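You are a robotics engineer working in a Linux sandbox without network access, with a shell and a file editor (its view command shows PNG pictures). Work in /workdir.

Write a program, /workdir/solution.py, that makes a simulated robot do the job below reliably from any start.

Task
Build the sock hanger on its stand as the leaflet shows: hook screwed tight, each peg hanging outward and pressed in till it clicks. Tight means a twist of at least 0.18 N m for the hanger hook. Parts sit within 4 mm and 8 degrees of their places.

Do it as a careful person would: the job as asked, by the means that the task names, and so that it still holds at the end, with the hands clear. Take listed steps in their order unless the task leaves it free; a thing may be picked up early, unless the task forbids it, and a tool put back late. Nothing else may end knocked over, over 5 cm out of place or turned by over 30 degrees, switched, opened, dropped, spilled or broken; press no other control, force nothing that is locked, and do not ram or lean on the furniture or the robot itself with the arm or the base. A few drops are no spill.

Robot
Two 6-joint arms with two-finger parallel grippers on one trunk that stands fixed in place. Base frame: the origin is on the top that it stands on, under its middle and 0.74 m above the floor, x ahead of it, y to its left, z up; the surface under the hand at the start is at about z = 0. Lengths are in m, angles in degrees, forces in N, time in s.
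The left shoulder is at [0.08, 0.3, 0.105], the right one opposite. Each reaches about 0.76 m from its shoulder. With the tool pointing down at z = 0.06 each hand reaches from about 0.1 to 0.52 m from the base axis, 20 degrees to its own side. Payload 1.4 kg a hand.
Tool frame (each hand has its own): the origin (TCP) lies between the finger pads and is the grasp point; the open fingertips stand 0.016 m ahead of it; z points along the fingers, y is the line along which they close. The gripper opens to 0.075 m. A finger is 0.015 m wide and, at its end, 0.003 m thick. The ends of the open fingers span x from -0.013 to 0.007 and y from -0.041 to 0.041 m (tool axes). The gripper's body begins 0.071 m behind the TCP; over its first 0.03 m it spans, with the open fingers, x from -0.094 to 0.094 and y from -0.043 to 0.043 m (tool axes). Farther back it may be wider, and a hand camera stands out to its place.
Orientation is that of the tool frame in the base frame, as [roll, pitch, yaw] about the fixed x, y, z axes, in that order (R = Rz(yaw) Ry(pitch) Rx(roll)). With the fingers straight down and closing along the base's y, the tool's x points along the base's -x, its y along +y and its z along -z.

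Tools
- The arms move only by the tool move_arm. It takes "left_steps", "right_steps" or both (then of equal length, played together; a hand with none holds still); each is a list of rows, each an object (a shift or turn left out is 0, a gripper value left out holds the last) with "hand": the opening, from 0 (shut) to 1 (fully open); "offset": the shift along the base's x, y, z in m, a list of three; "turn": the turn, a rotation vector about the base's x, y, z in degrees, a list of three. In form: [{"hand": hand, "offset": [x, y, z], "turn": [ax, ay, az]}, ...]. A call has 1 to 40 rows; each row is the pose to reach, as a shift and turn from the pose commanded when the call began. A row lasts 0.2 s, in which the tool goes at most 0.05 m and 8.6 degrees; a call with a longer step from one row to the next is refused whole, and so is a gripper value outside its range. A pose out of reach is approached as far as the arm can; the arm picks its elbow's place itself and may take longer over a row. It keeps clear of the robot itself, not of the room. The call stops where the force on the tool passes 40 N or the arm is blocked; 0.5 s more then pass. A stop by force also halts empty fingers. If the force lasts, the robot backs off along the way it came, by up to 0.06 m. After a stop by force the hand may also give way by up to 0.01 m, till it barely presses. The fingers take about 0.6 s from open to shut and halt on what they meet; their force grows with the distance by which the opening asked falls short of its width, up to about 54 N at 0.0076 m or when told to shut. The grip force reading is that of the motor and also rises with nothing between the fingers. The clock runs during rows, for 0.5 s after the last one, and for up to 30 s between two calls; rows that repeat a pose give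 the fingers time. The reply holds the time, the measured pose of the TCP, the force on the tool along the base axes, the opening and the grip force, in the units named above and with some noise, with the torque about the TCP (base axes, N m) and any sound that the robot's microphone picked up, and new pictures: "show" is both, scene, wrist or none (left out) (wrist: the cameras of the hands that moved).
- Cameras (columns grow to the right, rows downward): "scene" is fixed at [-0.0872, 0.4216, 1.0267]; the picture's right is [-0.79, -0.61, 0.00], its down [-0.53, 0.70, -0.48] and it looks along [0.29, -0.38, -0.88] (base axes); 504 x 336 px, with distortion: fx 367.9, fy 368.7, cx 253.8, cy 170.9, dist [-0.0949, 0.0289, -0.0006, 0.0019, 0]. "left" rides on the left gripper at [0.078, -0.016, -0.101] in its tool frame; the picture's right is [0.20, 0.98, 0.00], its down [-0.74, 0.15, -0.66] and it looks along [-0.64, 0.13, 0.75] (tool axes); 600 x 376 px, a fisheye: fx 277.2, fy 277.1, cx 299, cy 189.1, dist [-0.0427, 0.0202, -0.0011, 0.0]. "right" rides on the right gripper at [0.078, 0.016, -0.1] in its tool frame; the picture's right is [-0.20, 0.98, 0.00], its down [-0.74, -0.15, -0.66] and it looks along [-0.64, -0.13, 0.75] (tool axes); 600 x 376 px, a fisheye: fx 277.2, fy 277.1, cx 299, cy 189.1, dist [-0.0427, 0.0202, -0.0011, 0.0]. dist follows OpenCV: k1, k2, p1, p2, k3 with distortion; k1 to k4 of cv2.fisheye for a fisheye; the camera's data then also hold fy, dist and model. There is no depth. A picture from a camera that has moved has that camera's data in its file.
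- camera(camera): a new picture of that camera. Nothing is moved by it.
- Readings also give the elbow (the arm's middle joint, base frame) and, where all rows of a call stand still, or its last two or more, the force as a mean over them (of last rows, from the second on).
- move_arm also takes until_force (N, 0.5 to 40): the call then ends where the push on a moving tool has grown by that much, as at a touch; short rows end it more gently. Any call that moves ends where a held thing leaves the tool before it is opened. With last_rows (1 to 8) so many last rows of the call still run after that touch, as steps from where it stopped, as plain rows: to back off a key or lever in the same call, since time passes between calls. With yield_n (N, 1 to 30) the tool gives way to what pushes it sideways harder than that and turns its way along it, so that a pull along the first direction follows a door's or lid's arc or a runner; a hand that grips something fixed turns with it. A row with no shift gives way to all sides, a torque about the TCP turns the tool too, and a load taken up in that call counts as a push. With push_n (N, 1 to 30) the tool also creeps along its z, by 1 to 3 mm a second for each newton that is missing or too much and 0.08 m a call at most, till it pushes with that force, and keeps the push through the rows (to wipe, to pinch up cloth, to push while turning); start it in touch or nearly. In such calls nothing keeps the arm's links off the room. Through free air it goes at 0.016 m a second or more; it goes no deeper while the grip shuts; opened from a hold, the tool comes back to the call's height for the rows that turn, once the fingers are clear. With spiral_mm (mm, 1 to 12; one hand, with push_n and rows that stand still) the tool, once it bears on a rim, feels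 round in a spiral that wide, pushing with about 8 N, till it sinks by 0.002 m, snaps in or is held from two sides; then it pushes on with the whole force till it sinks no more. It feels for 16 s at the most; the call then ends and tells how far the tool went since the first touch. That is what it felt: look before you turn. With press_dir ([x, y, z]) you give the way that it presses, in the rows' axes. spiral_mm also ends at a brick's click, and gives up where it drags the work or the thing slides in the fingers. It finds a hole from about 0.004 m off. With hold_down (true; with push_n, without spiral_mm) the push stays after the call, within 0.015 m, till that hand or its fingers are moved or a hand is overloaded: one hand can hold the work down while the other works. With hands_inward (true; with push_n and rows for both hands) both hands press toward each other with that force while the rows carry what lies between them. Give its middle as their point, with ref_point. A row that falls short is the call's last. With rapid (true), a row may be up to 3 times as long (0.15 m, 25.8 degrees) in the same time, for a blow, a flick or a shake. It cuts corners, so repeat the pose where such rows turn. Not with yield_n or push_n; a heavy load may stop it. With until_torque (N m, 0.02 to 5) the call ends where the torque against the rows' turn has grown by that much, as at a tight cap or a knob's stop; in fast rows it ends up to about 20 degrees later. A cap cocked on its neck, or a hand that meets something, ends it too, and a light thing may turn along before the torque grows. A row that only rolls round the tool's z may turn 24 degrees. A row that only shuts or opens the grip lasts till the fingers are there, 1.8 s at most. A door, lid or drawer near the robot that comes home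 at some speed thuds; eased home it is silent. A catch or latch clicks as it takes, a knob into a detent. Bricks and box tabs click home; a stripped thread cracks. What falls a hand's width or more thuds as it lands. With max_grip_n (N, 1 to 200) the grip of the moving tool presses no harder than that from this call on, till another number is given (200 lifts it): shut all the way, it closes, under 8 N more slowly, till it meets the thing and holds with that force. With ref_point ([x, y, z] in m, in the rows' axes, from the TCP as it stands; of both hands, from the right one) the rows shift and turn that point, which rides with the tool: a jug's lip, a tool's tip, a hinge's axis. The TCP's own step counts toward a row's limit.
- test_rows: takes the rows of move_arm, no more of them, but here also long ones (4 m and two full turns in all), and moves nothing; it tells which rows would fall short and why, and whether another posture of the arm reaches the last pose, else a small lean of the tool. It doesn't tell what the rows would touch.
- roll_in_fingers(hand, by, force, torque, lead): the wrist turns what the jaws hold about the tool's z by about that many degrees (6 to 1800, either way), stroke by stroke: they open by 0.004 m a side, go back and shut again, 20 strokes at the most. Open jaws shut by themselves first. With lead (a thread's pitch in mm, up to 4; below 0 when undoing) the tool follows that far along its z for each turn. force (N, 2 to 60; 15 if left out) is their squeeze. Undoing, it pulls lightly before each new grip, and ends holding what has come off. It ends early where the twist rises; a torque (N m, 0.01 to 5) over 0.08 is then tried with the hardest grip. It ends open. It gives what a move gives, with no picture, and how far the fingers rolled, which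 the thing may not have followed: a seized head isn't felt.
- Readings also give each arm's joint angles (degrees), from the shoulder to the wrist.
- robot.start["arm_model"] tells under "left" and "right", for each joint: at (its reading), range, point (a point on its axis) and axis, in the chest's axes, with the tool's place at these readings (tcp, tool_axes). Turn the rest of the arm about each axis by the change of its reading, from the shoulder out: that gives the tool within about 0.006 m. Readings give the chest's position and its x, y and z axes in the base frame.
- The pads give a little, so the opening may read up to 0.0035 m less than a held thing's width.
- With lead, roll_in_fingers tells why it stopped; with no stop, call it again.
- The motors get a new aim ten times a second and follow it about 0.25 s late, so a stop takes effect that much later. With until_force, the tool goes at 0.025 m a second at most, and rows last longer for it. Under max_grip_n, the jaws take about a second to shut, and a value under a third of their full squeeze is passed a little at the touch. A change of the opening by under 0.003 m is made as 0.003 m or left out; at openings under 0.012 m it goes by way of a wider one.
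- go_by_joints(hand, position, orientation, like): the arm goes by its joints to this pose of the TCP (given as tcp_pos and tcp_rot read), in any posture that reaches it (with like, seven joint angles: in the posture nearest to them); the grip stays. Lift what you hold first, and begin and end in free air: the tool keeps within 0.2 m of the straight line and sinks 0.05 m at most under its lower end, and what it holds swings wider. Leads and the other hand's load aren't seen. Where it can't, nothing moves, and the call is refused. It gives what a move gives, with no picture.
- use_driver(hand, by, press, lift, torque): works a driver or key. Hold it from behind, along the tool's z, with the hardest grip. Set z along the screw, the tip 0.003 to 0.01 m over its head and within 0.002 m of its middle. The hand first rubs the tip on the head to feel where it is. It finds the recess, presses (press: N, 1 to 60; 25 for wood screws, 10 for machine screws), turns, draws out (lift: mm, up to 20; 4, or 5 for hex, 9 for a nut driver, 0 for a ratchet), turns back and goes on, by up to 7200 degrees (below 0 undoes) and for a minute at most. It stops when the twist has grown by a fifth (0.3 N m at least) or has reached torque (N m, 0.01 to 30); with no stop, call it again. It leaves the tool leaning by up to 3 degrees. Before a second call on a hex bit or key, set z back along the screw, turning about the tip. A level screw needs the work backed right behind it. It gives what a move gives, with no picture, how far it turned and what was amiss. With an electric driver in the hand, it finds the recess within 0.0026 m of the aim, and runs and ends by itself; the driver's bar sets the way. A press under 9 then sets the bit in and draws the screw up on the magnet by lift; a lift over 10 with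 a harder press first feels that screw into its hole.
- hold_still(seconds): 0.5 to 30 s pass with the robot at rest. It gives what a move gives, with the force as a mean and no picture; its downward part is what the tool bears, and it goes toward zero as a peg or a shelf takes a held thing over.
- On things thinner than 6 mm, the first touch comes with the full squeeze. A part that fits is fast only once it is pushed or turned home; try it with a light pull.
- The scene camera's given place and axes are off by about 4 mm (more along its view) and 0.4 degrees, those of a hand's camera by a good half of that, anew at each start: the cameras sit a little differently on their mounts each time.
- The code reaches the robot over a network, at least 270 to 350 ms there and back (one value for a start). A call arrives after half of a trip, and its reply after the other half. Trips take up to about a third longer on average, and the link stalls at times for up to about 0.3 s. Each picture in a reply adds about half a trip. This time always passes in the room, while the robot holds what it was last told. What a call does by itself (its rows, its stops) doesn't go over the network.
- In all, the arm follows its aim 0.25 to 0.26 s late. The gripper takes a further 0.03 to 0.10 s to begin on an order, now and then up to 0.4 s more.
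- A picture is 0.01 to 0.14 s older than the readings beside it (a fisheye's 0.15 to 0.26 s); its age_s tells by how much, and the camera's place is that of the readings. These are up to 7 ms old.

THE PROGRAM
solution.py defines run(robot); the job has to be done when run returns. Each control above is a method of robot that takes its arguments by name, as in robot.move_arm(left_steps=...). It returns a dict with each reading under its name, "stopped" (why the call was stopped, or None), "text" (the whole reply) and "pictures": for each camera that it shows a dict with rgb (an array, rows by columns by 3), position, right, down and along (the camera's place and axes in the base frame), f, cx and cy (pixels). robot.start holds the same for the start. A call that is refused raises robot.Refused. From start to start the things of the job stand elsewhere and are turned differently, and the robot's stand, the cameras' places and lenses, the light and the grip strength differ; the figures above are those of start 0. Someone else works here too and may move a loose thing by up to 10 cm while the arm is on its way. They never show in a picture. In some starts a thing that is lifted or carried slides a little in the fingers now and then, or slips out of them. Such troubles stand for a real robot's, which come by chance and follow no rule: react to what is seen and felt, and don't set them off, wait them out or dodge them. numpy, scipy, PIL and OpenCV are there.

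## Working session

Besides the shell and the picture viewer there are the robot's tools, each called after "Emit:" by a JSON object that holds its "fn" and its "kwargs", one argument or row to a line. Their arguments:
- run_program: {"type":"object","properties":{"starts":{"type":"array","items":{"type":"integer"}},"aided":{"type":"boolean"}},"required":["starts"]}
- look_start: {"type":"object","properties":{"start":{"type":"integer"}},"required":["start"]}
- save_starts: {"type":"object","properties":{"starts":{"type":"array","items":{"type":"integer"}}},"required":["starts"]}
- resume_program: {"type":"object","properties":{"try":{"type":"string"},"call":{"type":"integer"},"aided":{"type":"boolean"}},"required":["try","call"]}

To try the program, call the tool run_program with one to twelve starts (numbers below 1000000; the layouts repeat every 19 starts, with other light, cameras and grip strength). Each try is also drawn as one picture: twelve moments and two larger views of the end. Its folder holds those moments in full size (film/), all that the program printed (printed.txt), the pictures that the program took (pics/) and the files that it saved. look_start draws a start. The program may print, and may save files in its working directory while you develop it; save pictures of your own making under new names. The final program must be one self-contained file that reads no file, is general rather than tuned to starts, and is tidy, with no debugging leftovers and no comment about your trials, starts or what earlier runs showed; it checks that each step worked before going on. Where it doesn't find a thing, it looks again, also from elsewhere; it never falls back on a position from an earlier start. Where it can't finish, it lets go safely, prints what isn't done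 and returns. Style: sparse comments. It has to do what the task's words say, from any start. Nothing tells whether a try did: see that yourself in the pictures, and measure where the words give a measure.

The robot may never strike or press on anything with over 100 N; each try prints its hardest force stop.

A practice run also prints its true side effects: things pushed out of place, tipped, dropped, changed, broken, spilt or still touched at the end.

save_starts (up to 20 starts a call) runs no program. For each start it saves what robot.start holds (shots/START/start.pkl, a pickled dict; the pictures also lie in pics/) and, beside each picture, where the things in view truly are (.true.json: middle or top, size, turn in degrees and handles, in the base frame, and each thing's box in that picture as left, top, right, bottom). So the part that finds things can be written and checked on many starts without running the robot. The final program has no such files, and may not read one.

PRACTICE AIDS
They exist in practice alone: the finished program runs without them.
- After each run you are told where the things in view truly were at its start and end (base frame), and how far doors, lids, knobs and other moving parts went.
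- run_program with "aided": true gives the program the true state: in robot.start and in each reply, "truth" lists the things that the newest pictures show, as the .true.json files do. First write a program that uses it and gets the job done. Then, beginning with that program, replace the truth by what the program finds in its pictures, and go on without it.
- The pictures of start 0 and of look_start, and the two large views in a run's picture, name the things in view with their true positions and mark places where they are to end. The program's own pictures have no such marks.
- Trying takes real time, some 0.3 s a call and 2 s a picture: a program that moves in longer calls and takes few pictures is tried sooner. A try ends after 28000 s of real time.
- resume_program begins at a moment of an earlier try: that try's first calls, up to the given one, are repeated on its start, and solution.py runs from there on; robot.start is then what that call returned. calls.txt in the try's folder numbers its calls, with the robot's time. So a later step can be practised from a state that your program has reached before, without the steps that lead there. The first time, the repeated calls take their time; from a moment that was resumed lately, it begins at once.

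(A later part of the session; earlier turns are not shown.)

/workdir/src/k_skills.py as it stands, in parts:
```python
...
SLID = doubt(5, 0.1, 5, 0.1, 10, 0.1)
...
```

View /workdir/m.png

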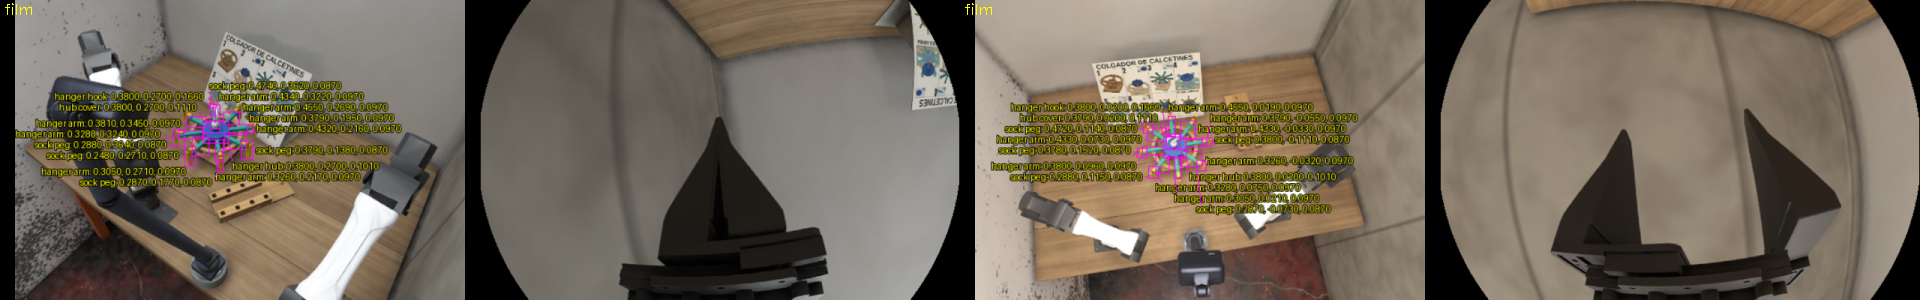

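```bash
cd /workdir && cat src/a_geom.py src/b_shape.py src/c_view.py
```

```text
import contextlib
import copy
import itertools
import math

import cv2
import numpy as np
from scipy.linalg import block_diag
from scipy.optimize import linear_sum_assignment
from scipy.sparse.csgraph import dijkstra
from scipy.spatial import ConvexHull
from scipy.spatial.distance import cdist
from scipy.spatial.transform import Rotation

MM = 0.001
DEG = math.pi / 180
UP = np.array([0.0, 0.0, 1.0])
HANDS = ("left", "right")
norm = np.linalg.norm
inv = np.linalg.inv


# ---------------------------------------------------------------- poses

def rot(v):
    return cv2.Rodrigues(np.array(v, float))[0]


def rotvec(R):
    return Rotation.from_matrix(R[:3, :3]).as_rotvec()


def pose(p=(0, 0, 0), R=None):
    T = np.eye(4)
    T[:3, 3] = p
    if R is not None:
        T[:3, :3] = R
    return T


def flat(x, y, z, yaw=0.0):
    return pose((x, y, z), rot((0, 0, yaw)))


def shift(x, y, z):
    return pose((x, y, z))


def raised(T, dz):
    return shift(0, 0, dz) @ T


def swung(T, centre, angle):
    return pose(centre) @ flat(0, 0, 0, angle) @ pose(-centre) @ T


def apply(T, P):
    return np.asarray(P) @ T[:3, :3].T + T[:3, 3]


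def nudge(T, d):
    return T @ pose(d[:3], rot(d[3:]))


def between(A, B):
    D = inv(A) @ B
    return np.r_[D[:3, 3], rotvec(D)]


def blend(A, B, s):
    R = rot(s * rotvec(B[:3, :3] @ A[:3, :3].T)) @ A[:3, :3]
    return pose(A[:3, 3] + s * (B[:3, 3] - A[:3, 3]), R)


def yaw_of(T):
    return math.atan2(T[1, 0], T[0, 0])


def heading_of(T):
    """Of a tool: the level direction from its camera to its fingers."""
    return math.atan2(-T[0, 1], T[1, 1])


def tilt_of(T):
    return math.acos(min(1.0, max(-1.0, T[2, 2])))


def wrap(a, period=2 * math.pi):
    return (a + period / 2) % period - period / 2


def square_up(R):
    u, _, vt = np.linalg.svd(np.array(R, float))
    return u @ vt


def aim(heading, tilt=0.0):
    """Tool axes with the camera behind the fingers along the heading, and the fingers leaning ahead."""
    return rot((0, 0, heading)) @ rot((0, -tilt, 0)) @ np.diag([-1.0, 1.0, -1.0])


# ---------------------------------------------------------------- shapes

def circle(r, n=24, at=(0, 0), phase=0.0):
    a = phase + np.arange(n) * 2 * math.pi / n
    return np.c_[at[0] + r * np.cos(a), at[1] + r * np.sin(a)]


def rect(x0, x1, y0, y1):
    return np.array([[x0, y0], [x1, y0], [x1, y1], [x0, y1]], float)


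def square(half, x=0.0):
    return rect(x - half, x + half, -half, half)


class Shape:
    """Edge samples (for fitting) and convex solids (for hiding) of a part. Built in mm, kept in m."""

    def __init__(self, colour, step=2.0):
        self.colour, self.step = colour, step
        self.rows, self.solids, self.corners = [], [], []

    def edge(self, a, b, n1, n2, smooth=False, T=None, count=None):
        a, b, n1, n2 = (np.array(v, float) for v in (a, b, n1, n2))
        if T is not None:
            a, b, n1, n2 = apply(T, a), apply(T, b), T[:3, :3] @ n1, T[:3, :3] @ n2
        length = norm(b - a)
        count = count or max(1, int(round(length, 1) / self.step + 0.317))
        for s in (np.arange(count) + 0.5) / count:
            self.rows.append(np.r_[(a + s * (b - a)) * MM, (b - a) / length, n1, n2, smooth])

    def prism(self, poly, z0, z1, smooth=False, T=None, edges="tbs", solid=True, hole=False):
        poly = np.array(poly, float)
        d = np.roll(poly, -1, 0) - poly
        out = np.c_[d[:, 1], -d[:, 0], np.zeros(len(d))] / norm(d, axis=1)[:, None]
        side = -out if hole else out
        for i, (a, b) in enumerate(zip(poly, np.roll(poly, -1, 0))):
            if "t" in edges:
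                self.edge((*a, z1), (*b, z1), UP, side[i], T=T)
            if "b" in edges:
                self.edge((*a, z0), (*b, z0), -UP, side[i], T=T)
            if "s" in edges:
                self.edge((*a, z0), (*a, z1), side[i - 1], side[i], smooth, T)
        if solid and not hole:
            A = np.vstack([out, UP, -UP])
            b = np.r_[(out[:, :2] * poly).sum(1), z1, -z0]
            V = np.vstack([np.c_[poly, np.full(len(poly), z)] for z in (z0, z1)])
            if T is not None:
                A = A @ T[:3, :3].T
                b, V = b + A @ T[:3, 3], apply(T, V)
            self.solids.append((A, b * MM))
            self.corners.append(V * MM)

    def loft(self, sections, edges=True):
        """Joins outlines with the same number of corners, each listed round the same way."""
        sections = np.array(sections, float)
        for k, (lo, hi) in enumerate(zip(sections, sections[1:])):
            V = np.vstack([lo, hi])
            planes = np.unique(ConvexHull(V).equations.round(6), axis=0)
            self.solids.append((planes[:, :3], -planes[:, 3] * MM))
            self.corners.append(V * MM)
            side = np.cross(np.roll(hi, -1, 0) - lo, np.roll(lo, -1, 0) - hi)
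            centres = (lo + hi + np.roll(lo + hi, -1, 0)) / 4
            side *= (np.sign(((centres - V.mean(0)) * side).sum(1)) / norm(side, axis=1))[:, None]
            end = (lo.mean(0) - hi.mean(0)) / norm(lo.mean(0) - hi.mean(0))
            for i in range(len(lo) if edges else 0):
                self.edge(lo[i], hi[i], side[i - 1], side[i])
                if k == 0:
                    self.edge(lo[i - 1], lo[i], side[i - 1], end)

    def cylinder(self, r, z0, z1, n=20, at=(0, 0), **kw):
        self.prism(circle(r, n, at), z0, z1, smooth=True, **kw)

    def wire(self, r, points):
        for a, b in zip(np.array(points, float), np.array(points, float)[1:]):
            z = (b - a) / norm(b - a)
            self.cylinder(r, 0, norm(b - a), 12, T=pose(a, np.array([np.cross((0, 1, 0), z), (0, 1, 0), z]).T), edges="s")

    def done(self):
        M = np.array(self.rows)
        self.P, self.along, self.N1, self.N2 = (M[:, i:i + 3].copy() for i in (0, 3, 6, 9))
        self.smooth = M[:, 12] > 0
        self.A = np.vstack([s[0] for s in self.solids])
        self.b = np.concatenate([s[1] for s in self.solids])
        self.first = np.cumsum([0] + [len(s[1]) for s in self.solids[:-1]])
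        V = np.vstack(self.corners)
        self.ribs = [np.vstack([C, (C + np.roll(C, 1, 0)) / 2, (C + np.roll(C, len(C) // 2, 0)) / 2]) for C in self.corners]
        self.middle = (V.min(0) + V.max(0)) / 2
        self.radius = norm(V - self.middle, axis=1).max()
        self.box = V.min(0), V.max(0)
        self.probes = np.vstack([V, self.P])
        self.probes = self.probes[np.unique(np.rint(self.probes / 0.003), axis=0, return_index=True)[1]]
        return self

    def resting(self, down):
        """Its pose on the table when it lies on that side of its hull which is the given way from its middle."""
        V = np.vstack(self.corners)
        planes = ConvexHull(V).equations
        plane = planes[np.argmax(planes[:, :3] @ down / -(planes[:, :3] @ V.mean(0) + planes[:, 3]))]
        axis = np.cross(plane[:3], -UP) + (1e-9, 0, 0)
        return pose((0, 0, -plane[3]), rot(axis / norm(axis) * math.acos(np.clip(-plane[2], -1, 1))))

    def distance(self, P, cap):
        """About how far the nearest of the points is from this shape, up to the cap; below 0 if inside."""
        P = P[((P > self.box[0] - cap) & (P < self.box[1] + cap)).all(1)]
        if len(P) == 0:
            return cap
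        return min(cap, float(np.maximum.reduceat(P @ self.A.T - self.b, self.first, axis=1).min()))

    def hides(self, eye, P, grow=-0.00015):
        """Which of the points lie behind this shape, seen from the eye (all in its own frame)."""
        D = P - eye
        s = np.clip((D @ (self.middle - eye)) / (D * D).sum(1), 0, 1)
        near = norm(eye + s[:, None] * D - self.middle, axis=1) < self.radius + max(grow, 0)
        hidden = np.zeros(len(P), bool)
        if near.any():
            den = (D[near] @ self.A.T).astype(np.float32)
            den[np.abs(den) < 1e-9] = 1e-9
            t = (self.b + grow - self.A @ eye).astype(np.float32) / den
            enter = np.maximum.reduceat(np.where(den < 0, t, 0), self.first, axis=1)
            leave = np.minimum.reduceat(np.where(den > 0, t, 1), self.first, axis=1)
            hidden[near] = (np.maximum(enter, 0) < np.minimum(leave, 1)).any(1)
        return hidden

    def facing(self, eye):
        V = eye - self.P
        f1, f2 = (V * self.N1).sum(1) > 0, (V * self.N2).sum(1) > 0
        return np.where(self.smooth, f1 != f2, f1 | f2)


class Obstacles:
    """Placed shapes, walls at the two sides, and the balls of the other arm."""

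    def __init__(self, placed, sides=(-9.0, 9.0), balls=np.array([[0.0, 0.0, 9.0, 0.0]])):
        self.placed, self.sides, self.balls = list(placed), sides, balls
        self.centres = np.array([apply(T, s.middle) for s, T in self.placed]).reshape(-1, 3)
        self.radii = np.array([s.radius for s, _ in self.placed])

    def off_walls(self, y):
        return min(np.min(y) - self.sides[0], self.sides[1] - np.max(y))

    def gap(self, placed, cap=0.02, enough=0.0):
        """The least distance of some placed shapes from these, up to the cap."""
        for a, A in placed:
            middle = apply(A, a.middle)
            if self.off_walls(middle[1]) < a.radius + cap:
                cap = min(cap, self.off_walls(apply(A, a.probes)[:, 1]))
            for k in np.flatnonzero(norm(self.centres - middle, axis=1) < self.radii + a.radius + cap):
                b, B = self.placed[k]
                M = inv(A) @ B
                cap = b.distance(apply(inv(M), a.probes), a.distance(apply(M, b.probes), cap))
                if cap <= enough:
                    return cap
        return cap


def lowest(placed):
    return min((s.probes @ T[2, :3]).min() + T[2, 3] for s, T in placed)


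# ---------------------------------------------------------------- pictures

HUES = ("blue", "teal", "yellow")


class View:
    """One picture with its lens; T is where its camera is read to be."""

    def __init__(self, pic):
        self.rgb = np.ascontiguousarray(pic["rgb"])
        self.T = pose(pic["position"], square_up(np.array([pic["right"], pic["down"], pic["along"]]).T))
        self.f = np.array([pic["f"], pic.get("fy", pic["f"])], float)
        self.c = np.array([pic["cx"], pic["cy"]], float)
        self.k = np.r_[np.array(pic.get("dist", []), float), np.zeros(5)][:5]
        self.fisheye = pic.get("model") == "fisheye"
        self.h, self.w = self.rgb.shape[:2]
        self.soft = cv2.GaussianBlur(self.rgb.astype(np.float32), (0, 0), 0.7)
        self.free = np.zeros((self.h, self.w), np.uint8)
        self.free[2:-2, 2:-2] = 1
        if self.fisheye:
            v, u = np.mgrid[:self.h, :self.w]
            self.free[np.hypot(u - self.c[0], v - self.c[1]) > 0.48 * self.w] = 0
        self.cache = {}

    def project(self, X):
        k = self.k
        if self.fisheye:
            r = np.hypot(X[..., 0], X[..., 1]) + 1e-12
            th = np.minimum(np.arctan2(r, X[..., 2]), 1.6)
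            t2 = th * th
            g = th * (1 + t2 * (k[0] + t2 * (k[1] + t2 * (k[2] + t2 * k[3])))) / r
            return X[..., :2] * g[..., None] * self.f + self.c
        z = np.maximum(X[..., 2], 1e-3)
        a, b = np.clip(X[..., 0] / z, -1.5, 1.5), np.clip(X[..., 1] / z, -1.5, 1.5)
        r2 = a * a + b * b
        g = 1 + r2 * (k[0] + r2 * (k[1] + r2 * k[4]))
        x = a * g + 2 * k[2] * a * b + k[3] * (r2 + 2 * a * a)
        y = b * g + k[2] * (r2 + 2 * b * b) + 2 * k[3] * a * b
        return np.stack([x, y], -1) * self.f + self.c

    def rays(self, uv):
        m = (np.atleast_2d(np.array(uv, float)) - self.c) / self.f
        k = self.k
        if self.fisheye:
            rd = norm(m, axis=1) + 1e-12
            th = rd.copy()
            for _ in range(8):
                t2 = th * th
                th = rd / (1 + t2 * (k[0] + t2 * (k[1] + t2 * (k[2] + t2 * k[3]))))
            return np.c_[m * (np.sin(th) / rd)[:, None], np.cos(th)]
        x = m.copy()
        for _ in range(12):
            x += m - (self.project(np.c_[x, np.ones(len(x))]) - self.c) / self.f
        x = np.c_[x, np.ones(len(x))]
        return x / norm(x, axis=1)[:, None]

    def on_level(self, C, uv, z):
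        d = self.rays(uv) @ C[:3, :3].T
        return C[:3, 3] + d * ((z - C[2, 3]) / np.minimum(d[:, 2], -0.05))[:, None]

    def sample(self, image, uv):
        m = np.ascontiguousarray(uv, np.float32)
        shape = m.shape[:-1]
        m = m.reshape(-1, 2)
        n = len(m)
        if n == 0:
            return np.zeros(shape + image.shape[2:], np.float32)
        m = np.vstack([m, np.zeros((-n % 512, 2), np.float32)]).reshape(-1, 512, 2)
        out = cv2.remap(image, m, None, cv2.INTER_LINEAR, borderMode=cv2.BORDER_REPLICATE)
        return out.reshape((-1,) + image.shape[2:])[:n].reshape(shape + image.shape[2:])

    def is_free(self, uv):
        u = np.clip(np.rint(uv[..., 0]), 0, self.w - 1).astype(int)
        v = np.clip(np.rint(uv[..., 1]), 0, self.h - 1).astype(int)
        return self.free[v, u] > 0

    def cover(self, placed, grow=0):
        """The pixels that shapes (placed in the camera's frame) take up."""
        mask = np.zeros((self.h, self.w), np.uint8)
        for shape, T in placed:
            for ribs in shape.ribs:
                X = apply(T, ribs)
                X = X[X[:, 2] > (0.0 if self.fisheye else 0.05)]
                if len(X) > 2:
                    cv2.fillConvexPoly(mask, cv2.convexHull(np.rint(self.project(X) * 8).astype(np.int32)), 1, shift=3)
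        return cv2.dilate(mask, np.ones((2 * grow + 1, 2 * grow + 1))) > 0

    def colour(self, name):
        """How much each pixel has the named colour, from 0 to 1."""
        if name not in self.cache:
            r, g, b = np.log(self.soft + 6).transpose(2, 0, 1)
            wood = (r - g > 0.1) & (g - b > 0.15) & (g - b < 0.6) & (self.free > 0)
            if name == "teal":
                m = np.minimum((g - r - 0.10) / 0.3, (g - b + 0.24) / 0.1)
            elif name == "blue":
                m = np.minimum((b - r - 0.15) / 0.3, (b - g - 0.14) / 0.1)
            elif name == "yellow":
                hue = g - b - 1.9 * (r - g)
                hue -= np.median(hue[wood]) if wood.sum() > 2000 else -0.1
                m = np.minimum.reduce([(hue - 0.08) / 0.2, (g - b - 0.35) / 0.15, (r - g + 0.02) / 0.1])
            else:
                warm, level = (np.median(a[wood]) if wood.sum() > 2000 else a.mean() for a in (r - b, b))
                m = np.minimum.reduce([(warm - 0.12 - r + b) / 0.15, (b - level + 0.1) / 0.2, (r - b + 0.25) / 0.1])
            self.cache[name] = np.clip(m, 0, 1).astype(np.float32)
        return self.cache[name]

    def edge_pixels(self):
        if "edges" not in self.cache:
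            I = 20 * np.sqrt(cv2.GaussianBlur(self.soft, (0, 0), 0.6) + 25)
            gx, gy = cv2.Sobel(I, cv2.CV_32F, 1, 0), cv2.Sobel(I, cv2.CV_32F, 0, 1)
            best = np.argmax(gx * gx + gy * gy, axis=2)[..., None]
            gx, gy = (np.take_along_axis(g, best, 2)[..., 0] for g in (gx, gy))
            on = cv2.Canny(gx.astype(np.int16), gy.astype(np.int16), 13, 22, L2gradient=True) > 0
            self.cache["edges"] = on, np.arctan2(gy, gx)
        return self.cache["edges"][0]

    def edge_distance(self, colour):
        """Distance to the nearest edge pixel, for each of eight edge directions, stacked in rows."""
        if ("distance", colour) not in self.cache:
            on, angle = self.edge_pixels() & (self.free > 0), self.cache["edges"][1]
            if colour in HUES:
                on = on & (cv2.dilate(self.colour(colour), np.ones((3, 3))) > 0.5)
            maps = []
            for k in range(8):
                like = on & (np.abs(wrap(angle - k * math.pi / 8, math.pi)) < 20 * DEG)
                maps.append(np.minimum(cv2.distanceTransform((~like).astype(np.uint8), cv2.DIST_L2, 3), 40))
            self.cache["distance", colour] = np.vstack(maps)
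        return self.cache["distance", colour]

    def edge_peaks(self, uv, normal, reach, colour):
        """For each point the strongest edges along its normal: offsets (px) and strengths (0 to 1)."""
        s = np.arange(-reach - 1.5, reach + 1.6, 0.5)
        line = uv[:, None] + s[None, :, None] * normal[:, None]
        tangent = np.c_[-normal[:, 1], normal[:, 0]][:, None]
        rows = [self.sample(self.soft, line + t * tangent) for t in (-1.2, 0, 1.2)]
        I = sum(rows) / 3
        level = (I[:, 2:] + I[:, :-2]).mean(2) / 2 + 25
        across = norm(I[:, 2:] - I[:, :-2], axis=2)
        sideways = norm(rows[2] - rows[0], axis=2)[:, 1:-1] / 2.4
        size = across / np.sqrt(level * 100)
        mid, lo, hi = across[:, 1:-1], across[:, :-2], across[:, 2:]
        peak = (mid >= lo) & (mid > hi) & (mid > 1.3 * sideways[:, 1:-1]) & self.is_free(line[:, 2:-2])
        strength = np.clip((size[:, 1:-1] - 0.022) / 0.10, 0, 1) ** 0.7 * peak
        if colour in HUES:
            own = self.sample(self.colour(colour), line)
            own = np.pad(own, ((0, 0), (2, 2)), mode="edge")
            strength = strength * np.maximum(own[:, :-8], own[:, 8:])
        offset = s[2:-2] + 0.25 * (lo - hi) / np.minimum(lo - 2 * mid + hi, -1e-6)
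        best = np.argsort(-strength, axis=1)[:, :4]
        return np.take_along_axis(offset, best, 1), np.take_along_axis(strength, best, 1)


def visible(view, shape, T, others=()):
    """Edge samples of a shape at T (camera frame) that show: indices, pixels and image normals."""
    Ti = inv(T)
    i = np.flatnonzero(shape.facing(Ti[:3, 3]))
    X = apply(T, shape.P[i])
    keep = view.is_free(view.project(X)) & (X[:, 2] > 0.005)
    i, X = i[keep], X[keep]
    keep = ~shape.hides(Ti[:3, 3], shape.P[i])
    centre = apply(T, shape.middle)
    for other, To in others:
        there = apply(To, other.middle)
        s = min(1.0, max(0.0, there @ centre / (centre @ centre)))
        if keep.any() and norm(there - s * centre) < other.radius + shape.radius:
            Oi = inv(To)
            keep[keep] = ~other.hides(Oi[:3, 3], apply(Oi, X[keep]))
    i, X = i[keep], X[keep]
    uv = view.project(X)
    t = view.project(X + 1e-4 * shape.along[i] @ T[:3, :3].T) - uv
    length = norm(t, axis=1) + 1e-12
    keep = length > 0.25e-4 * view.f[0] / norm(X, axis=1)
    normal = np.c_[-t[:, 1], t[:, 0]] / length[:, None]
    return i[keep], uv[keep], normal[keep]
```

```bash
cd /workdir && cat src/d_fit.py src/i_world.py
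```

```text
# ---------------------------------------------------------------- fitting shapes to pictures

RANDOM = np.random.default_rng(1)
UNITS = np.array([MM, MM, MM, DEG, DEG, DEG])


def doubt(*sigma):
    return np.diag((np.array(sigma, float) * UNITS) ** 2)


class Body:
    """Shapes that move as one. T is in the base frame, or in the camera's if held; cov is its doubt at the pivot."""

    def __init__(self, shapes, T, cov=None, held=False, pivot=np.eye(4), weight=1.0):
        self.shapes = [(shapes, np.eye(4))] if isinstance(shapes, Shape) else list(shapes)
        self.T, self.prior, self.cov, self.pivot = T.copy(), T.copy(), cov, pivot
        self.held, self.weight = held, weight
        self.score, self.seen, self.left = 0.0, 0, cov

    def moved(self, d):
        return nudge(self.T @ self.pivot, d) @ inv(self.pivot)

    def off(self):
        return between(self.prior @ self.pivot, self.T @ self.pivot)

    def placed(self, eye):
        T = self.T if self.held else inv(eye.T) @ self.T
        return [(s, T @ L) for s, L in self.shapes]


def edge_points(view, eye, bodies, blockers=()):
    """For each body and each of its shapes the visible samples: points, directions, pixels, normals, shape."""
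    placed = [b.placed(eye) for b in list(bodies) + list(blockers)]
    everything = [p for group in placed for p in group]
    out = []
    for body, group in zip(bodies, placed):
        parts = []
        for (shape, L), here in zip(body.shapes, group):
            i, uv, normal = visible(view, shape, here[1], [p for p in everything if p is not here])
            if len(i):
                parts.append((apply(L, shape.P[i]), shape.along[i] @ L[:3, :3].T, uv, normal, shape))
        out.append(parts)
    return out


def batch_poses(D):
    T = np.tile(np.eye(4), (len(D), 1, 1))
    T[:, :3, :3], T[:, :3, 3] = Rotation.from_rotvec(D[:, 3:]).as_matrix(), D[:, :3]
    return T


def nearness(view, M, P, along, colour, width):
    """For each of the poses M (camera frame), how many of the samples lie on like edges of the picture."""
    Rt = M[:, :3, :3].transpose(0, 2, 1).astype(np.float32)
    X = P.astype(np.float32) @ Rt + M[:, None, :3, 3].astype(np.float32)
    uv = view.project(X)
    t = view.project(X + 1e-3 * along.astype(np.float32) @ Rt) - uv
    layer = np.rint(np.arctan2(t[..., 0], -t[..., 1]) * 8 / math.pi).astype(int) % 8
    u = np.clip(np.rint(uv[..., 0]), 0, view.w - 1).astype(int)
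    v = np.clip(np.rint(uv[..., 1]), 0, view.h - 1).astype(int)
    d = view.edge_distance(colour)[layer * view.h + v, u]
    return np.where(view.free[v, u] > 0, 1 / (1 + (d / width) ** 2), 0.35).sum(1)


def search(view, eye, bodies, free, blockers=(), cov=None, count=250, rounds=9, blur=6.0):
    """Moves one body, or the eye, within its doubt to where the shapes' edges lie on the picture's."""
    cov = free.cov if cov is None else cov
    spread, stiff = np.linalg.cholesky(cov), inv(cov)
    use = [b for b in bodies if b is free or (free is eye and not b.held)]
    rest = [b for b in bodies if b not in use] + list(blockers)
    score = 0.0
    for k in range(rounds):
        if k % 3 == 0:
            found = [(b, p) for b, parts in zip(use, edge_points(view, eye, use, rest)) for p in parts]
            total = sum(len(p[0]) for _, p in found)
            if total < 8:
                return 0.0
            stride = 1 + total // 260
            found = [(b, p[0][::stride], p[1][::stride], p[4].colour) for b, p in found]
        D = RANDOM.standard_normal((count * (3 if k == 0 else 1), 6)) @ spread.T
        D[0] = 0
        trial = free.T @ free.pivot @ batch_poses(D) @ inv(free.pivot)
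        width = blur * (1.3 / blur) ** (k / (rounds - 1))
        gain, n = 0.0, 0
        for body, P, along, colour in found:
            M = inv(trial) @ body.T if free is eye else trial if body.held else inv(eye.T) @ trial
            gain, n = gain + body.weight * nearness(view, M, P, along, colour, width), n + body.weight * len(P)
        away = free.off() + D
        best = np.argsort(0.003 * ((away @ stiff) * away).sum(1) - gain / n)[:max(8, count // 20)]
        free.T, score = trial[best[0]], gain[best[0]] / n
        E = D[best] - D[best[0]]
        spread = np.linalg.cholesky(0.55 * E.T @ E / len(E) + 0.2 * spread @ spread.T + 1e-14 * np.eye(6))
    return score


def refine(view, eye, bodies, blockers=(), reaches=(4, 3, 2)):
    """Least squares on the edges, for the eye and every body that has a doubt. Sets their score, seen and left."""
    free = [b for b in [eye] + list(bodies) if b.cov is not None]
    slot = {id(b): slice(6 * k, 6 * k + 6) for k, b in enumerate(free)}
    stiff = block_diag(*[inv(b.cov) for b in free])
    for reach in reaches:
        groups = []
        for body, parts in zip(bodies, edge_points(view, eye, bodies, blockers)):
            body.score, body.seen = 0.0, sum(len(p[0]) for p in parts)
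            if parts:
                peaks = [view.edge_peaks(p[2], p[3], reach, p[4].colour) for p in parts]
                groups.append([body] + [np.vstack([p[j] for p in parts]) for j in (0, 2, 3)]
                              + [np.vstack([p[j] for p in peaks]) for j in (0, 1)])
        for width in np.geomspace(0.7 * reach, max(0.7, 0.25 * reach), 4):
            H, g = stiff, -stiff @ np.concatenate([b.off() for b in free])
            for body, P, uv0, normal, offset, strength in groups:
                M = body.T if body.held else inv(eye.T) @ body.T
                X = apply(M, P)
                uv = view.project(X)
                r = offset - ((uv - uv0) * normal).sum(1)[:, None]
                w = strength / (1 + (r / width) ** 2) ** 2
                pick = np.argmax(w, axis=1)[:, None]
                r, w, s = (np.take_along_axis(a, pick, 1)[:, 0] for a in (r, w, strength))
                body.score = float(np.mean(np.minimum(1, 2.5 * s) / (1 + (r / 0.9) ** 4)))
                slope = np.stack([((view.project(X + e) - uv) * normal).sum(1) for e in 1e-6 * np.eye(3)], 1) / 1e-6
                J = np.zeros((len(X), len(stiff)))
                for b, F, sign in ((body, M @ body.pivot, 1), (eye, eye.pivot, -1)):
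                    if b.cov is not None and not (b is eye and body.held):
                        local = slope @ F[:3, :3]
                        J[:, slot[id(b)]] = sign * np.c_[local, np.cross(apply(inv(F), X), local)]
                w = w * body.weight * np.minimum(1, (0.16 / norm(X, axis=1)) ** 2)
                H, g = H + J.T @ (J * w[:, None]), g + J.T @ (w * r)
            step = np.linalg.solve(H, g)
            for b in free:
                b.T = b.moved(step[slot[id(b)]])
    cov = inv(H)
    for b in free:
        b.left = cov[slot[id(b)], slot[id(b)]]
    return sum(b.score * b.seen for b in bodies) / max(sum(b.seen for b in bodies), 1)


# ---------------------------------------------------------------- what stands where

ON_TABLE = doubt(8, 8, 0.15, 0.1, 0.1, 10)
ASKEW = doubt(4, 4, 4, 7, 7, 7)
GLIMPSED = 0.3


def on_table(spots):
    return (spots[:, 0] > 0.0) & (spots[:, 0] < 0.75) & (np.abs(spots[:, 1]) < 0.8)


class Thing:
    """A part or a fixture. While it is held, T is its pose in the tool's frame; racked is its pose in the rack's;
    others are further poses that it may be in; an upset one may lie on any side;
    offset is how far it is felt to be from where it is seen."""

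    def __init__(self, shape, T, kind=None, cov=None):
        self.shape, self.T, self.kind, self.cov = shape, T, kind, cov
        self.racked = self.taken = self.grasp = self.hand = self.slot = None
        self.fast = self.borne = self.askew = self.upset = False
        self.sure, self.tried, self.others, self.offset = 0.0, [], [], np.zeros(3)

    @property
    def built(self):
        return self.slot is not None

    def middle(self):
        return apply(self.T, self.shape.middle)

    def felt(self):
        return pose(self.offset) @ self.T

    def lookalikes(self):
        """An arm looks much the same on each of its sides, and end for end."""
        if self.kind is not ARMS or self.askew:
            return []
        poses = [ARMS.rested(self.T, rest) for rest in ARMS.rests if self.upset and rest is not ARMS.nearest_rest(self.T)]
        return poses + [swung(T, self.middle(), math.pi) for T in poses + [self.T]]

    def coincides(self, other):
        within = min(a.shape.distance(apply(inv(a.T), b.middle())[None], 0.01) for a, b in ((self, other), (other, self)))
        return within < 0.004 or norm(self.middle() - other.middle()) < 0.02

    def hold(self):
        """Its grasp as it really is."""
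        grasp = copy.copy(self.grasp)
        grasp.T = inv(self.T)
        return grasp

    def body(self, cov):
        """For fitting; the doubt is along upright axes through its middle."""
        return Body(self.shape, self.T, cov, pivot=inv(self.T) @ flat(*self.middle(), yaw_of(self.T)))


class World:
    def __init__(self, hands):
        self.hands, self.things, self.lost = hands, [], []
        self.stand = self.leaflet = self.rack = None
        self.sides = np.array([-0.42, 0.42])

    def of(self, kind, built=None):
        return [t for t in self.things if t.kind is kind and built in (None, t.built)]

    def fixtures(self):
        return [t for t in (self.stand, self.leaflet, self.rack) if t]

    def standing(self, but=()):
        return [t for t in self.fixtures() + self.things if t.hand is None and t not in but]

    def blockers(self, but=()):
        return [Body(t.shape, t.T) for t in self.standing(but)]

    def mask_robot(self, view, camera, hands):
        view.free[view.cover([(s, inv(camera) @ T) for h in hands for s, T in h.links()], 1)] = 0

    def find_sides(self, view):
        """How far the table is seen to go to the right and to the left; a wall may stand there."""
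        x, y = np.mgrid[0.0:0.7:0.01, -1.0:1.0:0.005]
        uv = view.project(apply(inv(view.T), np.stack([x, y, 0 * x], -1)))
        r, g, b = np.log(view.sample(view.soft, uv) + 6).transpose(2, 0, 1)
        free = view.is_free(uv)
        middle = free & (np.abs(y) < 0.3) & (x < 0.45)
        wood = free & (np.abs(r - b - np.median((r - b)[middle])) < 0.15) & (np.abs(r - g - np.median((r - g)[middle])) < 0.07)
        table = y[0][wood.sum(0) >= np.maximum(5, 0.35 * free.sum(0))]
        if len(table):
            self.sides = np.array([min(self.sides[0], table.min()), max(self.sides[1], table.max())])

    def scan(self, view, eye, shape, places, yaws, cov, tries=4):
        """The best fit of something that stands on the table at one of many places."""
        use = np.flatnonzero(shape.N1[:, 2] + shape.N2[:, 2] > (0.3 if shape is STAND else -2))
        use = use[::1 + len(use) // 90]
        M, found = inv(eye.T) @ batch_poses(np.c_[places, np.zeros((len(places), 4))]), []
        for yaw in yaws:
            R = rot(UP * yaw)
            gain = nearness(view, M, shape.P[use] @ R.T, shape.along[use] @ R.T, None, 2.0)
            for _ in range(tries):
                k = np.argmax(gain)
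                found.append((gain[k], flat(*places[k], 0, yaw)))
                gain[norm(places - places[k], axis=1) < 0.02] = 0
        bodies = [Body(shape, T, cov) for _, T in sorted(found, key=lambda f: -f[0])[:2 * tries]]
        body = max(bodies, key=lambda b: search(view, eye, [b], b, self.blockers(), count=60, rounds=5, blur=3))
        body.prior = body.T.copy()
        refine(view, eye, [body], self.blockers())
        return body

    def find_fixtures(self, view, eye):
        def grid(x0, x1, y0, y1, step):
            return np.mgrid[x0:x1:step, y0:y1:step].reshape(2, -1).T

        if not self.stand:
            body = self.scan(view, eye, STAND, grid(0.2, 0.62, -0.45, 0.5, 0.007), np.array([0, 30, -30]) * DEG,
                             doubt(6, 6, 0.1, 0.01, 0.01, 12))
            if body.score < 0.55:
                return
            self.stand = Thing(STAND, flat(*body.T[:2, 3], 0, wrap(yaw_of(body.T), 90 * DEG)))
        x, y = self.stand.T[:2, 3]
        if not self.leaflet:
            body = self.scan(view, eye, LEAFLET, grid(x + 0.08, x + 0.3, y - 0.25, y + 0.25, 0.005),
                             np.arange(-15, 16, 2) * DEG, doubt(4, 4, 0.1, 0.01, 0.01, 1.5))
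            if body.score < 0.4:
                return
            self.leaflet = Thing(LEAFLET, flat(*body.T[:2, 3], 0, yaw_of(body.T)), cov=doubt(3, 3, 0.1, 0.1, 0.1, 0.7))
        if not self.rack:
            self.find_rack(view, eye)

    def unexplained(self, view, eye, colour, but=()):
        """The pixels of a colour that nothing known accounts for."""
        known = [(t.shape, t.T) for t in self.standing(but) if t.shape.colour == colour or t is self.leaflet]
        known += [(t.shape, t.hand.T @ t.T) for t in self.things if t.hand]
        return (view.colour(colour) > 0.5) & (view.free > 0) & ~view.cover([(s, inv(eye.T) @ T) for s, T in known], 2)

    def find_rack(self, view, eye):
        v, u = np.nonzero(self.unexplained(view, eye, "yellow"))
        spots = view.on_level(eye.T, np.c_[u, v], 0.055)[:, :2] if len(u) else np.zeros((0, 2))
        spots = spots[on_table(spots)]
        if len(spots) < 60:
            return
        shapes = [(RACK, np.eye(4)), (HOOK, HOOK_ON_RACK)] + [(PEG, L) for L in PEGS_IN_RACK]
        middle, cov = shift(0.05, 0.075, 0), doubt(20, 30, 0.1, 0.01, 0.01, 7)
        bodies = [Body(shapes, flat(*np.median(spots, 0), 0, yaw) @ inv(middle), cov, pivot=middle)
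                  for yaw in np.arange(0, 360, 15) * DEG]
        bodies = sorted(bodies, key=lambda b: -search(view, eye, [b], b, count=80, rounds=3, blur=3))[:4]
        for body in bodies:
            body.prior = body.T.copy()
            search(view, eye, [body], body, cov=doubt(6, 25, 0.1, 0.01, 0.01, 3), blur=3)
        body = max(bodies, key=lambda b: refine(view, eye, [b]))
        if body.score > 0.35:
            self.rack = Thing(RACK, flat(*body.T[:2, 3], 0, yaw_of(body.T)), cov=doubt(4, 4, 0.1, 0.1, 0.1, 1))
            for shape, L in shapes[1:]:
                self.things.append(Thing(shape, self.rack.T @ L, PEGS if shape is PEG else HOOKS))
                self.things[-1].racked, self.things[-1].sure = L, 0.8

    def judge(self, view, eye, body, blob, blockers):
        """How well a fitted body explains a patch of colour and the edges in it, and how much of it shows."""
        whole = view.cover(body.placed(eye))
        own = whole & (view.free > 0) & (blob | ~view.cover([p for b in blockers for p in b.placed(eye)], 2))
        drawn = np.ones(blob.shape, np.uint8)
        for part in edge_points(view, eye, [body], blockers)[0]:
            u, v = np.rint(part[2]).astype(int).T
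            drawn[v, u] = 0
        near = cv2.distanceTransform(drawn, cv2.DIST_L2, 3)
        edges = view.edge_pixels() & (cv2.dilate(blob.astype(np.uint8), np.ones((3, 3))) > 0) & (view.free > 0)
        explained = np.mean(near[edges] < 3) if edges.any() else 0.0
        match = (body.score * explained * (own & blob).sum() / max(1, (own | blob).sum())) ** (1 / 3)
        return match, (own & blob).sum() / max(1, whole.sum())

    def rests(self, kind):
        """How a part may lie on the table: as it was laid out, or on any side once one of its kind may have fallen."""
        racked = kind in (HOOKS, PEGS)
        if any(t.kind is kind and (racked or t.taken is not None) for t in self.lost):
            return kind.rests
        return [] if racked else kind.rests[:1]

    def identify(self, view, eye, blob, kinds, but=()):
        """The part that fits a patch of colour best, resting on the table or lying askew near where one was lost."""
        v, u = np.nonzero(blob)
        blockers, best, solid = self.blockers(but), (0.0, None), Obstacles((t.shape, t.T) for t in self.fixtures())
        props = Obstacles((t.shape, t.T) for t in self.standing(but))
        for kind in kinds:
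            trials, rests = [], self.rests(kind)
            for rest in rests:
                middle = apply(rest, kind.shape.middle)
                spots = view.on_level(eye.T, np.c_[u, v], middle[2])[:, :2]
                centre = spots.mean(0)
                pixel = norm(np.r_[centre, 0] - eye.T[:3, 3]) / view.f[0]
                if not on_table(centre[None])[0] or not 0.3 < norm(spots - centre, axis=1).max() / kind.shape.radius < 2.2:
                    continue
                for yaw in np.arange(0, kind.period + 1e-6 if rest is kind.rests[0] else 7, 15 * DEG)[:24]:
                    thing = Thing(kind.shape, flat(*centre, 0, yaw) @ shift(-middle[0], -middle[1], 0) @ rest, kind)
                    body = thing.body(ON_TABLE)
                    trials.append((search(view, eye, [body], body, count=40, rounds=3, blur=max(2.0, 0.004 / pixel)), thing, body))
            trials = sorted(trials, key=lambda t: -t[0])[:4 + len(rests)]
            for old in self.lost[-4:] if view.fisheye else ():
                if old.kind is kind and view.cover([(kind.shape, inv(eye.T) @ old.T)], 8)[blob].any():
                    for _ in range(4):
                        thing = Thing(kind.shape, old.T, kind)
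                        body, thing.askew = thing.body(ASKEW), True
                        trials.append((search(view, eye, [body], body, blockers, blur=8), thing, body))
            for _, thing, body in trials:
                body.prior = body.T.copy()
                search(view, eye, [body], body, blockers, 0.15 * body.cov, count=60, rounds=5, blur=3)
                refine(view, eye, [body], blockers, reaches=(3, 2))
                match, shown = self.judge(view, eye, body, blob, blockers)
                if thing.askew:
                    match -= 0.03 + max(0.0, -0.003 - lowest([(kind.shape, body.T)])) / 0.01
                    match -= props.gap([(kind.shape, body.T)], 0.005) > 0.004
                elif view.fisheye and solid.gap([(kind.shape, body.T)], 0.001, -0.003) < -0.003:
                    match -= 0.2
                if match > best[0]:
                    thing.T, thing.sure, thing.upset = body.T, match * min(1.0, shown + 0.15), len(rests) > 1
                    if thing.upset and not view.fisheye:
                        thing.sure = min(thing.sure, GLIMPSED)
                    best = match, thing
        return best[1] if best[0] > 0.6 else None

    def discover(self, view, eye):
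        """Adds the parts that show in a picture and are missing or only guessed at so far."""
        still = Body([], eye.T)
        for colour in HUES + ("white",) * view.fisheye:
            kinds = [k for k in KINDS if k.shape.colour == colour and sum(t.sure > 0.7 for t in self.of(k)) < k.count]
            if not any(map(self.rests, kinds)):
                continue
            guessed = [t for t in self.things if t.kind in kinds and t.sure <= 0.7]
            n, labels, stats, _ = cv2.connectedComponentsWithStats(self.unexplained(view, still, colour, guessed).astype(np.uint8))
            for k in sorted(range(1, n), key=lambda k: -stats[k, 4])[:12]:
                thing = self.identify(view, still, labels == k, kinds, guessed) if stats[k, 4] >= 25 else None
                if thing:
                    self.add(thing)

    def add(self, thing):
        same = [t for t in self.things if t.shape.colour == thing.shape.colour and t.hand is None and t.coincides(thing)]
        if all(t.sure < thing.sure and not t.built for t in same):
            thing.upset = thing.upset and all(t.upset or norm(between(t.T, thing.T)[3:]) > 10 * DEG for t in same)
            self.things = [t for t in self.things if t not in same] + [thing]
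            if len(self.of(thing.kind)) > thing.kind.count:
                self.things.remove(min(self.of(thing.kind, False), key=lambda t: t.sure))

    def lose(self, thing):
        self.things.remove(thing)
        self.lost.append(thing)

    def missing(self):
        return [kind for kind in KINDS if len(self.of(kind)) < kind.count]

    def complete(self):
        return all(sum(t.sure > 0.7 for t in self.of(k)) == k.count for k in KINDS)
```

```bash
cd /workdir && cat src/l_choose.py build.py
```

```text
# ---------------------------------------------------------------- choosing what goes where, and with which hand

DETOUR = 8.0


class Planner:
    """Costs of picking and placing one kind of part, in the world as it stands. Goals are (pose, cost) pairs."""

    def __init__(self, world, kind, caution=1.0):
        self.world, self.kind, self.caution, self.known = world, kind, caution, {}
        self.ways = [(hand, grasp) for grasp in kind.grasps for hand in world.hands]

    def cost(self, hand, grasp, T, rise, *but):
        if (hand, but) not in self.known:
            self.known[hand, but] = obstacles(self.world, hand, but, True)
        key = hand, grasp, but, T.tobytes()
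            c = strain(hand, T @ grasp.T, grasp.open, self.known[hand, but], rise, self.caution)
            self.known[key] = math.inf if c is None else c + 0.2 * abs(hand.chain.solve(T @ grasp.T)[5])

    def in_the_way(self, T):
        """The loose things that a part would touch as it is lowered to T."""
        if T.tobytes() not in self.known:
            path = [(self.kind.shape, raised(T, dz)) for dz in (0, 0.01, 0.02)]
            self.known[T.tobytes()] = {t for t in self.world.things if not t.built and t.hand is None
                                       and Obstacles([(t.shape, t.T)]).gap(path, 0.006) < 0.005 * self.caution}
        return self.known[T.tobytes()]

    def picking(self, hand, grasp, thing):
        if grasp.rough and grasp.rest[2, :3] @ thing.T[2, :3] < 0.9:
            return math.inf
        again = sum(h is hand and g.name[:2] == grasp.name[:2] for h, g in thing.tried)
        return self.cost(hand, grasp, thing.T, self.kind.lift, thing) + again ** 2

    def placing(self, hand, grasp, goals, thing, *gone):
        best, but = (math.inf, None), gone + (thing,) * int(thing.hand is None and thing.T[2, 3] > 0.065)
        for k, (T, extra) in enumerate(() if grasp.rough else goals):
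            if extra < best[0] and self.in_the_way(T) <= {thing}:
                best = min(best, (extra + self.cost(hand, grasp, T, self.kind.entry + 0.006, *but), k), key=lambda b: b[0])
        return best

    def direct(self, thing, goals, *gone):
        best = math.inf, None, None
        for hand, grasp in self.ways:
            if grasp.cost >= best[0]:
                break
            c = math.inf if grasp.rough else grasp.cost + self.picking(hand, grasp, thing)
            if c < best[0]:
                c += self.placing(hand, grasp, goals, thing, *gone)[0]
                best = min(best, (c, hand, grasp), key=lambda b: b[0])
        return best

    def best_ways(self, cost, count):
        found = []
        for hand, grasp in self.ways:
            if len(found) >= count and grasp.cost > sorted(f[0] for f in found)[count - 1]:
                break
            found.append((grasp.cost + cost(hand, grasp), hand, grasp))
        return sorted((f for f in found if f[0] < math.inf), key=lambda f: f[0])[:count]

    def spots(self, thing, rests):
        """Free places on the table, with room to fall over; the nearest to the way from the part to the stand first."""
        kind, start = self.kind, (thing.hand.T @ thing.T if thing.hand else thing.T)[:2, 3]
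        places = np.mgrid[0.12:0.5:0.035, -0.5:0.55:0.035].reshape(2, -1).T
        height = 2 * max(apply(rest, kind.shape.middle)[2] for rest in rests)
        places = places[norm(places - self.world.stand.T[:2, 3], axis=1) > 0.19 + height]
        length = norm(places - start, axis=1) + norm(places - self.world.stand.T[:2, 3], axis=1)
        around, room = obstacles(self.world, but=[thing]), max(0.025, height)
        for place in places[np.argsort(length)]:
            if around.gap([(ROOM, shift(*place, 0))], 0.01) > 0.001:
                for rest in rests:
                    centred = shift(*(apply(rest, kind.shape.middle) * [-1, -1, 0])) @ rest
                    for yaw in np.arange(0, max(kind.period, 0.1) if rest is kind.rests[0] else 6.2, 20 * DEG):
                        T = flat(*place, 0, yaw) @ centred
                        if around.gap([(kind.shape, T)], room + 0.001) > room:
                            yield T

    def relay(self, thing, firsts, seconds):
        """Where to set a part down so that it can be taken in one of the second ways."""
        best, found = (math.inf, None, None, None), 0

        def cheapest(ways, T):
            out = math.inf, None, None
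            for c, hand, grasp in ways:
                if c < out[0]:
                    out = min(out, (c + self.cost(hand, grasp, T, self.kind.lift, thing), hand, grasp), key=lambda b: b[0])
            return out

        for rest in self.kind.rests:
            ones, twos = ([w for w in ways if w[2].suits(rest)] for ways in (firsts, seconds))
            for T in itertools.islice(self.spots(thing, [rest]), 900 * bool(ones and twos)):
                second = cheapest(twos, T)[0]
                if second < best[0]:
                    first, hand, grasp = cheapest(ones, T)
                    found += first < math.inf
                    best = min(best, (first + second, hand, grasp, T), key=lambda b: b[0])
                found += 0.02 * (found > 0)
                if found > 20:
                    break
            if found:
                break
        return best[1:]

    def topple(self, thing, firsts):
        """Where to set an overturned arm on its edge, so that it falls on to the next side toward its bottom."""
        rest = ARMS.nearest_rest(thing.T)
        edges = [pose(R=rot((way * 55 * DEG, 0, 0))) @ rest for way in (1, -1)]
        for T in self.spots(thing, [raised(E, -lowest([(ARM, E)])) for E in edges if E[2, 2] > rest[2, 2]]):
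            for _, hand, grasp in firsts:
                if self.cost(hand, grasp, raised(T, 0.005), 0.02, thing) < 1.0:
                    return hand, grasp, T
        return None, None, None

    def detour(self, thing, firsts, goals):
        if self.kind is ARMS and tilt_of(thing.T) > 45 * DEG:
            return self.topple(thing, firsts)
        move = self.relay(thing, firsts, self.best_ways(lambda hand, grasp: self.placing(hand, grasp, goals, thing)[0], 16))
        if move[0] is None and all(grasp.rough for _, _, grasp in firsts):
            return self.relay(thing, firsts, [(grasp.cost, hand, grasp) for hand, grasp in self.ways if not grasp.rough])
        return move

    def shuffle(self, thing, slot, slots):
        """Which loosely seated peg to move on into an empty slot, so that a peg from afar can follow it into its own."""
        seated = {t.slot: t for t in self.world.of(self.kind, True) if not t.fast}
        moves, todo = {k: (self.direct(thing, slots[k], t)[0], None) for k, t in seated.items()}, set(seated) | {slot}
        moves[slot] = math.inf, None
        while True:
            here = min(todo, key=lambda k: moves[k][0])
            if here == slot or moves[here][0] == math.inf:
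                return moves[slot][1]
            todo.remove(here)
            for k in todo:
                cost, hand, grasp = self.direct(seated[here], slots[k], *[seated[k]] if k in seated else [])
                moves[k] = min(moves[k], (moves[here][0] + cost + 3, (seated[here], hand, grasp)), key=lambda m: m[0])

    def next_move(self, slots, empty, busy):
        """The part, hand, grasp and slot to go on with, and where to set the part down on the way, if need be."""
        things = self.world.of(self.kind, False)
        if not things:
            raise Trouble(f"a {self.kind.name} can't be found")
        plans = [[self.direct(t, slots[slot]) for slot in empty] for t in things]
        costs = np.minimum(DETOUR, [[p[0] for p in row] for row in plans])

        def urgency(pair):
            near = norm((things[pair[0]].middle() - self.world.stand.middle())[:2])
            return 100 * (costs[pair] >= DETOUR) + 0.3 * costs[pair] + 10 * min(near, 0.25) + (plans[pair[0]][pair[1]][1] is not busy)

        pairs = [(things[i], empty[j], *plans[i][j]) for i, j in sorted(zip(*linear_sum_assignment(costs)), key=urgency)]
        for thing, slot, cost, hand, grasp in pairs:
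            move = (thing, hand, grasp) if cost < 2 * DETOUR else self.shuffle(thing, slot, slots) if self.kind is PEGS else None
            if move:
                return *move, slot, None
        for thing, slot, *_ in pairs:
            firsts = self.best_ways(lambda hand, grasp: self.picking(hand, grasp, thing), 16)
            hand, grasp, spot = self.detour(thing, firsts, slots[slot])
            if hand:
                return thing, hand, grasp, slot, spot
        if self.caution > 0.5:
            return Planner(self.world, self.kind, 0.4).next_move(slots, empty, busy)
        raise Trouble(f"no way to get the next {self.kind.name} to its place")
import sys,glob
# build.py            -> final solution.py
# build.py exp.py [ck] -> dev build with the experiment's run()
src=''.join(open(f).read() for f in sorted(glob.glob('/workdir/src/[a-y]_*.py')))
if len(sys.argv)>1:
    src+=open('/workdir/src/z_dev.py').read()+'\nCK=%r\n'%('/workdir/'+sys.argv[2] if len(sys.argv)>2 else None)+open(sys.argv[1]).read()
compile(src,'solution.py','exec')
open('/workdir/solution.py','w').write(src); print(len(src.split('\n')),'lines')
```

```bash
cd /workdir && grep -c "SLID" runs/*/printed.txt | grep -v ":0"; grep -h "SLID" runs/02[0-9]*/printed.txt runs/03*/printed.txt | head -20; grep -il "slip" runs/*/printed.txt; grep -ih "slip\|thud\|leaves\|left the" runs/*/printed.txt | cut -c1-220 | head -20; ls runs | tr '\n' ' '
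```

```text
runs/016_start24/printed.txt:1
runs/023_start47/printed.txt:1
runs/026_start56/printed.txt:1
[341]    SLID [-0.5  0.3 -0.3 -1.5  1.   0.9] 0.47
[522]    SLID [-7.2 -0.2  2.6 -0.1  7.9 -0. ] 0.49
runs/027_start107/printed.txt
runs/027_start111/printed.txt
Setback: the arm slipped out of the fingers.
[110]     move_arm stopped: None ['heard: thud']
Setback: the arm slipped out of the fingers.
[296]     move_arm stopped: None ['heard: thud, thud']
Setback: the arm slipped out of the fingers.
[95]     move_arm stopped: None ['heard: thud']
Setback: the arm slipped out of the fingers.
[163]     move_arm stopped: None ['heard: thud']
Setback: the arm slipped out of the fingers.
002_start0 003_start0 004_start0 005_start0 006_start0 006_start1 006_start2 007_start3 007_start4 008_start0 009_start0 010_start0 011_start0 012_start0 013_start1 013_start2 014_start1 014_start2 015_start20 015_start21 016_start24 016_start32 020_start28 020_start32 021_start0 022_start0 023_start47 023_start51 024_start18 024_start47 025_start18 025_start47 026_start56 026_start66 027_start107 027_start111 028_start3812 028_start5927 029_start5726 029_start7621 030_start7621 031_start6330 031_start7613 
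```

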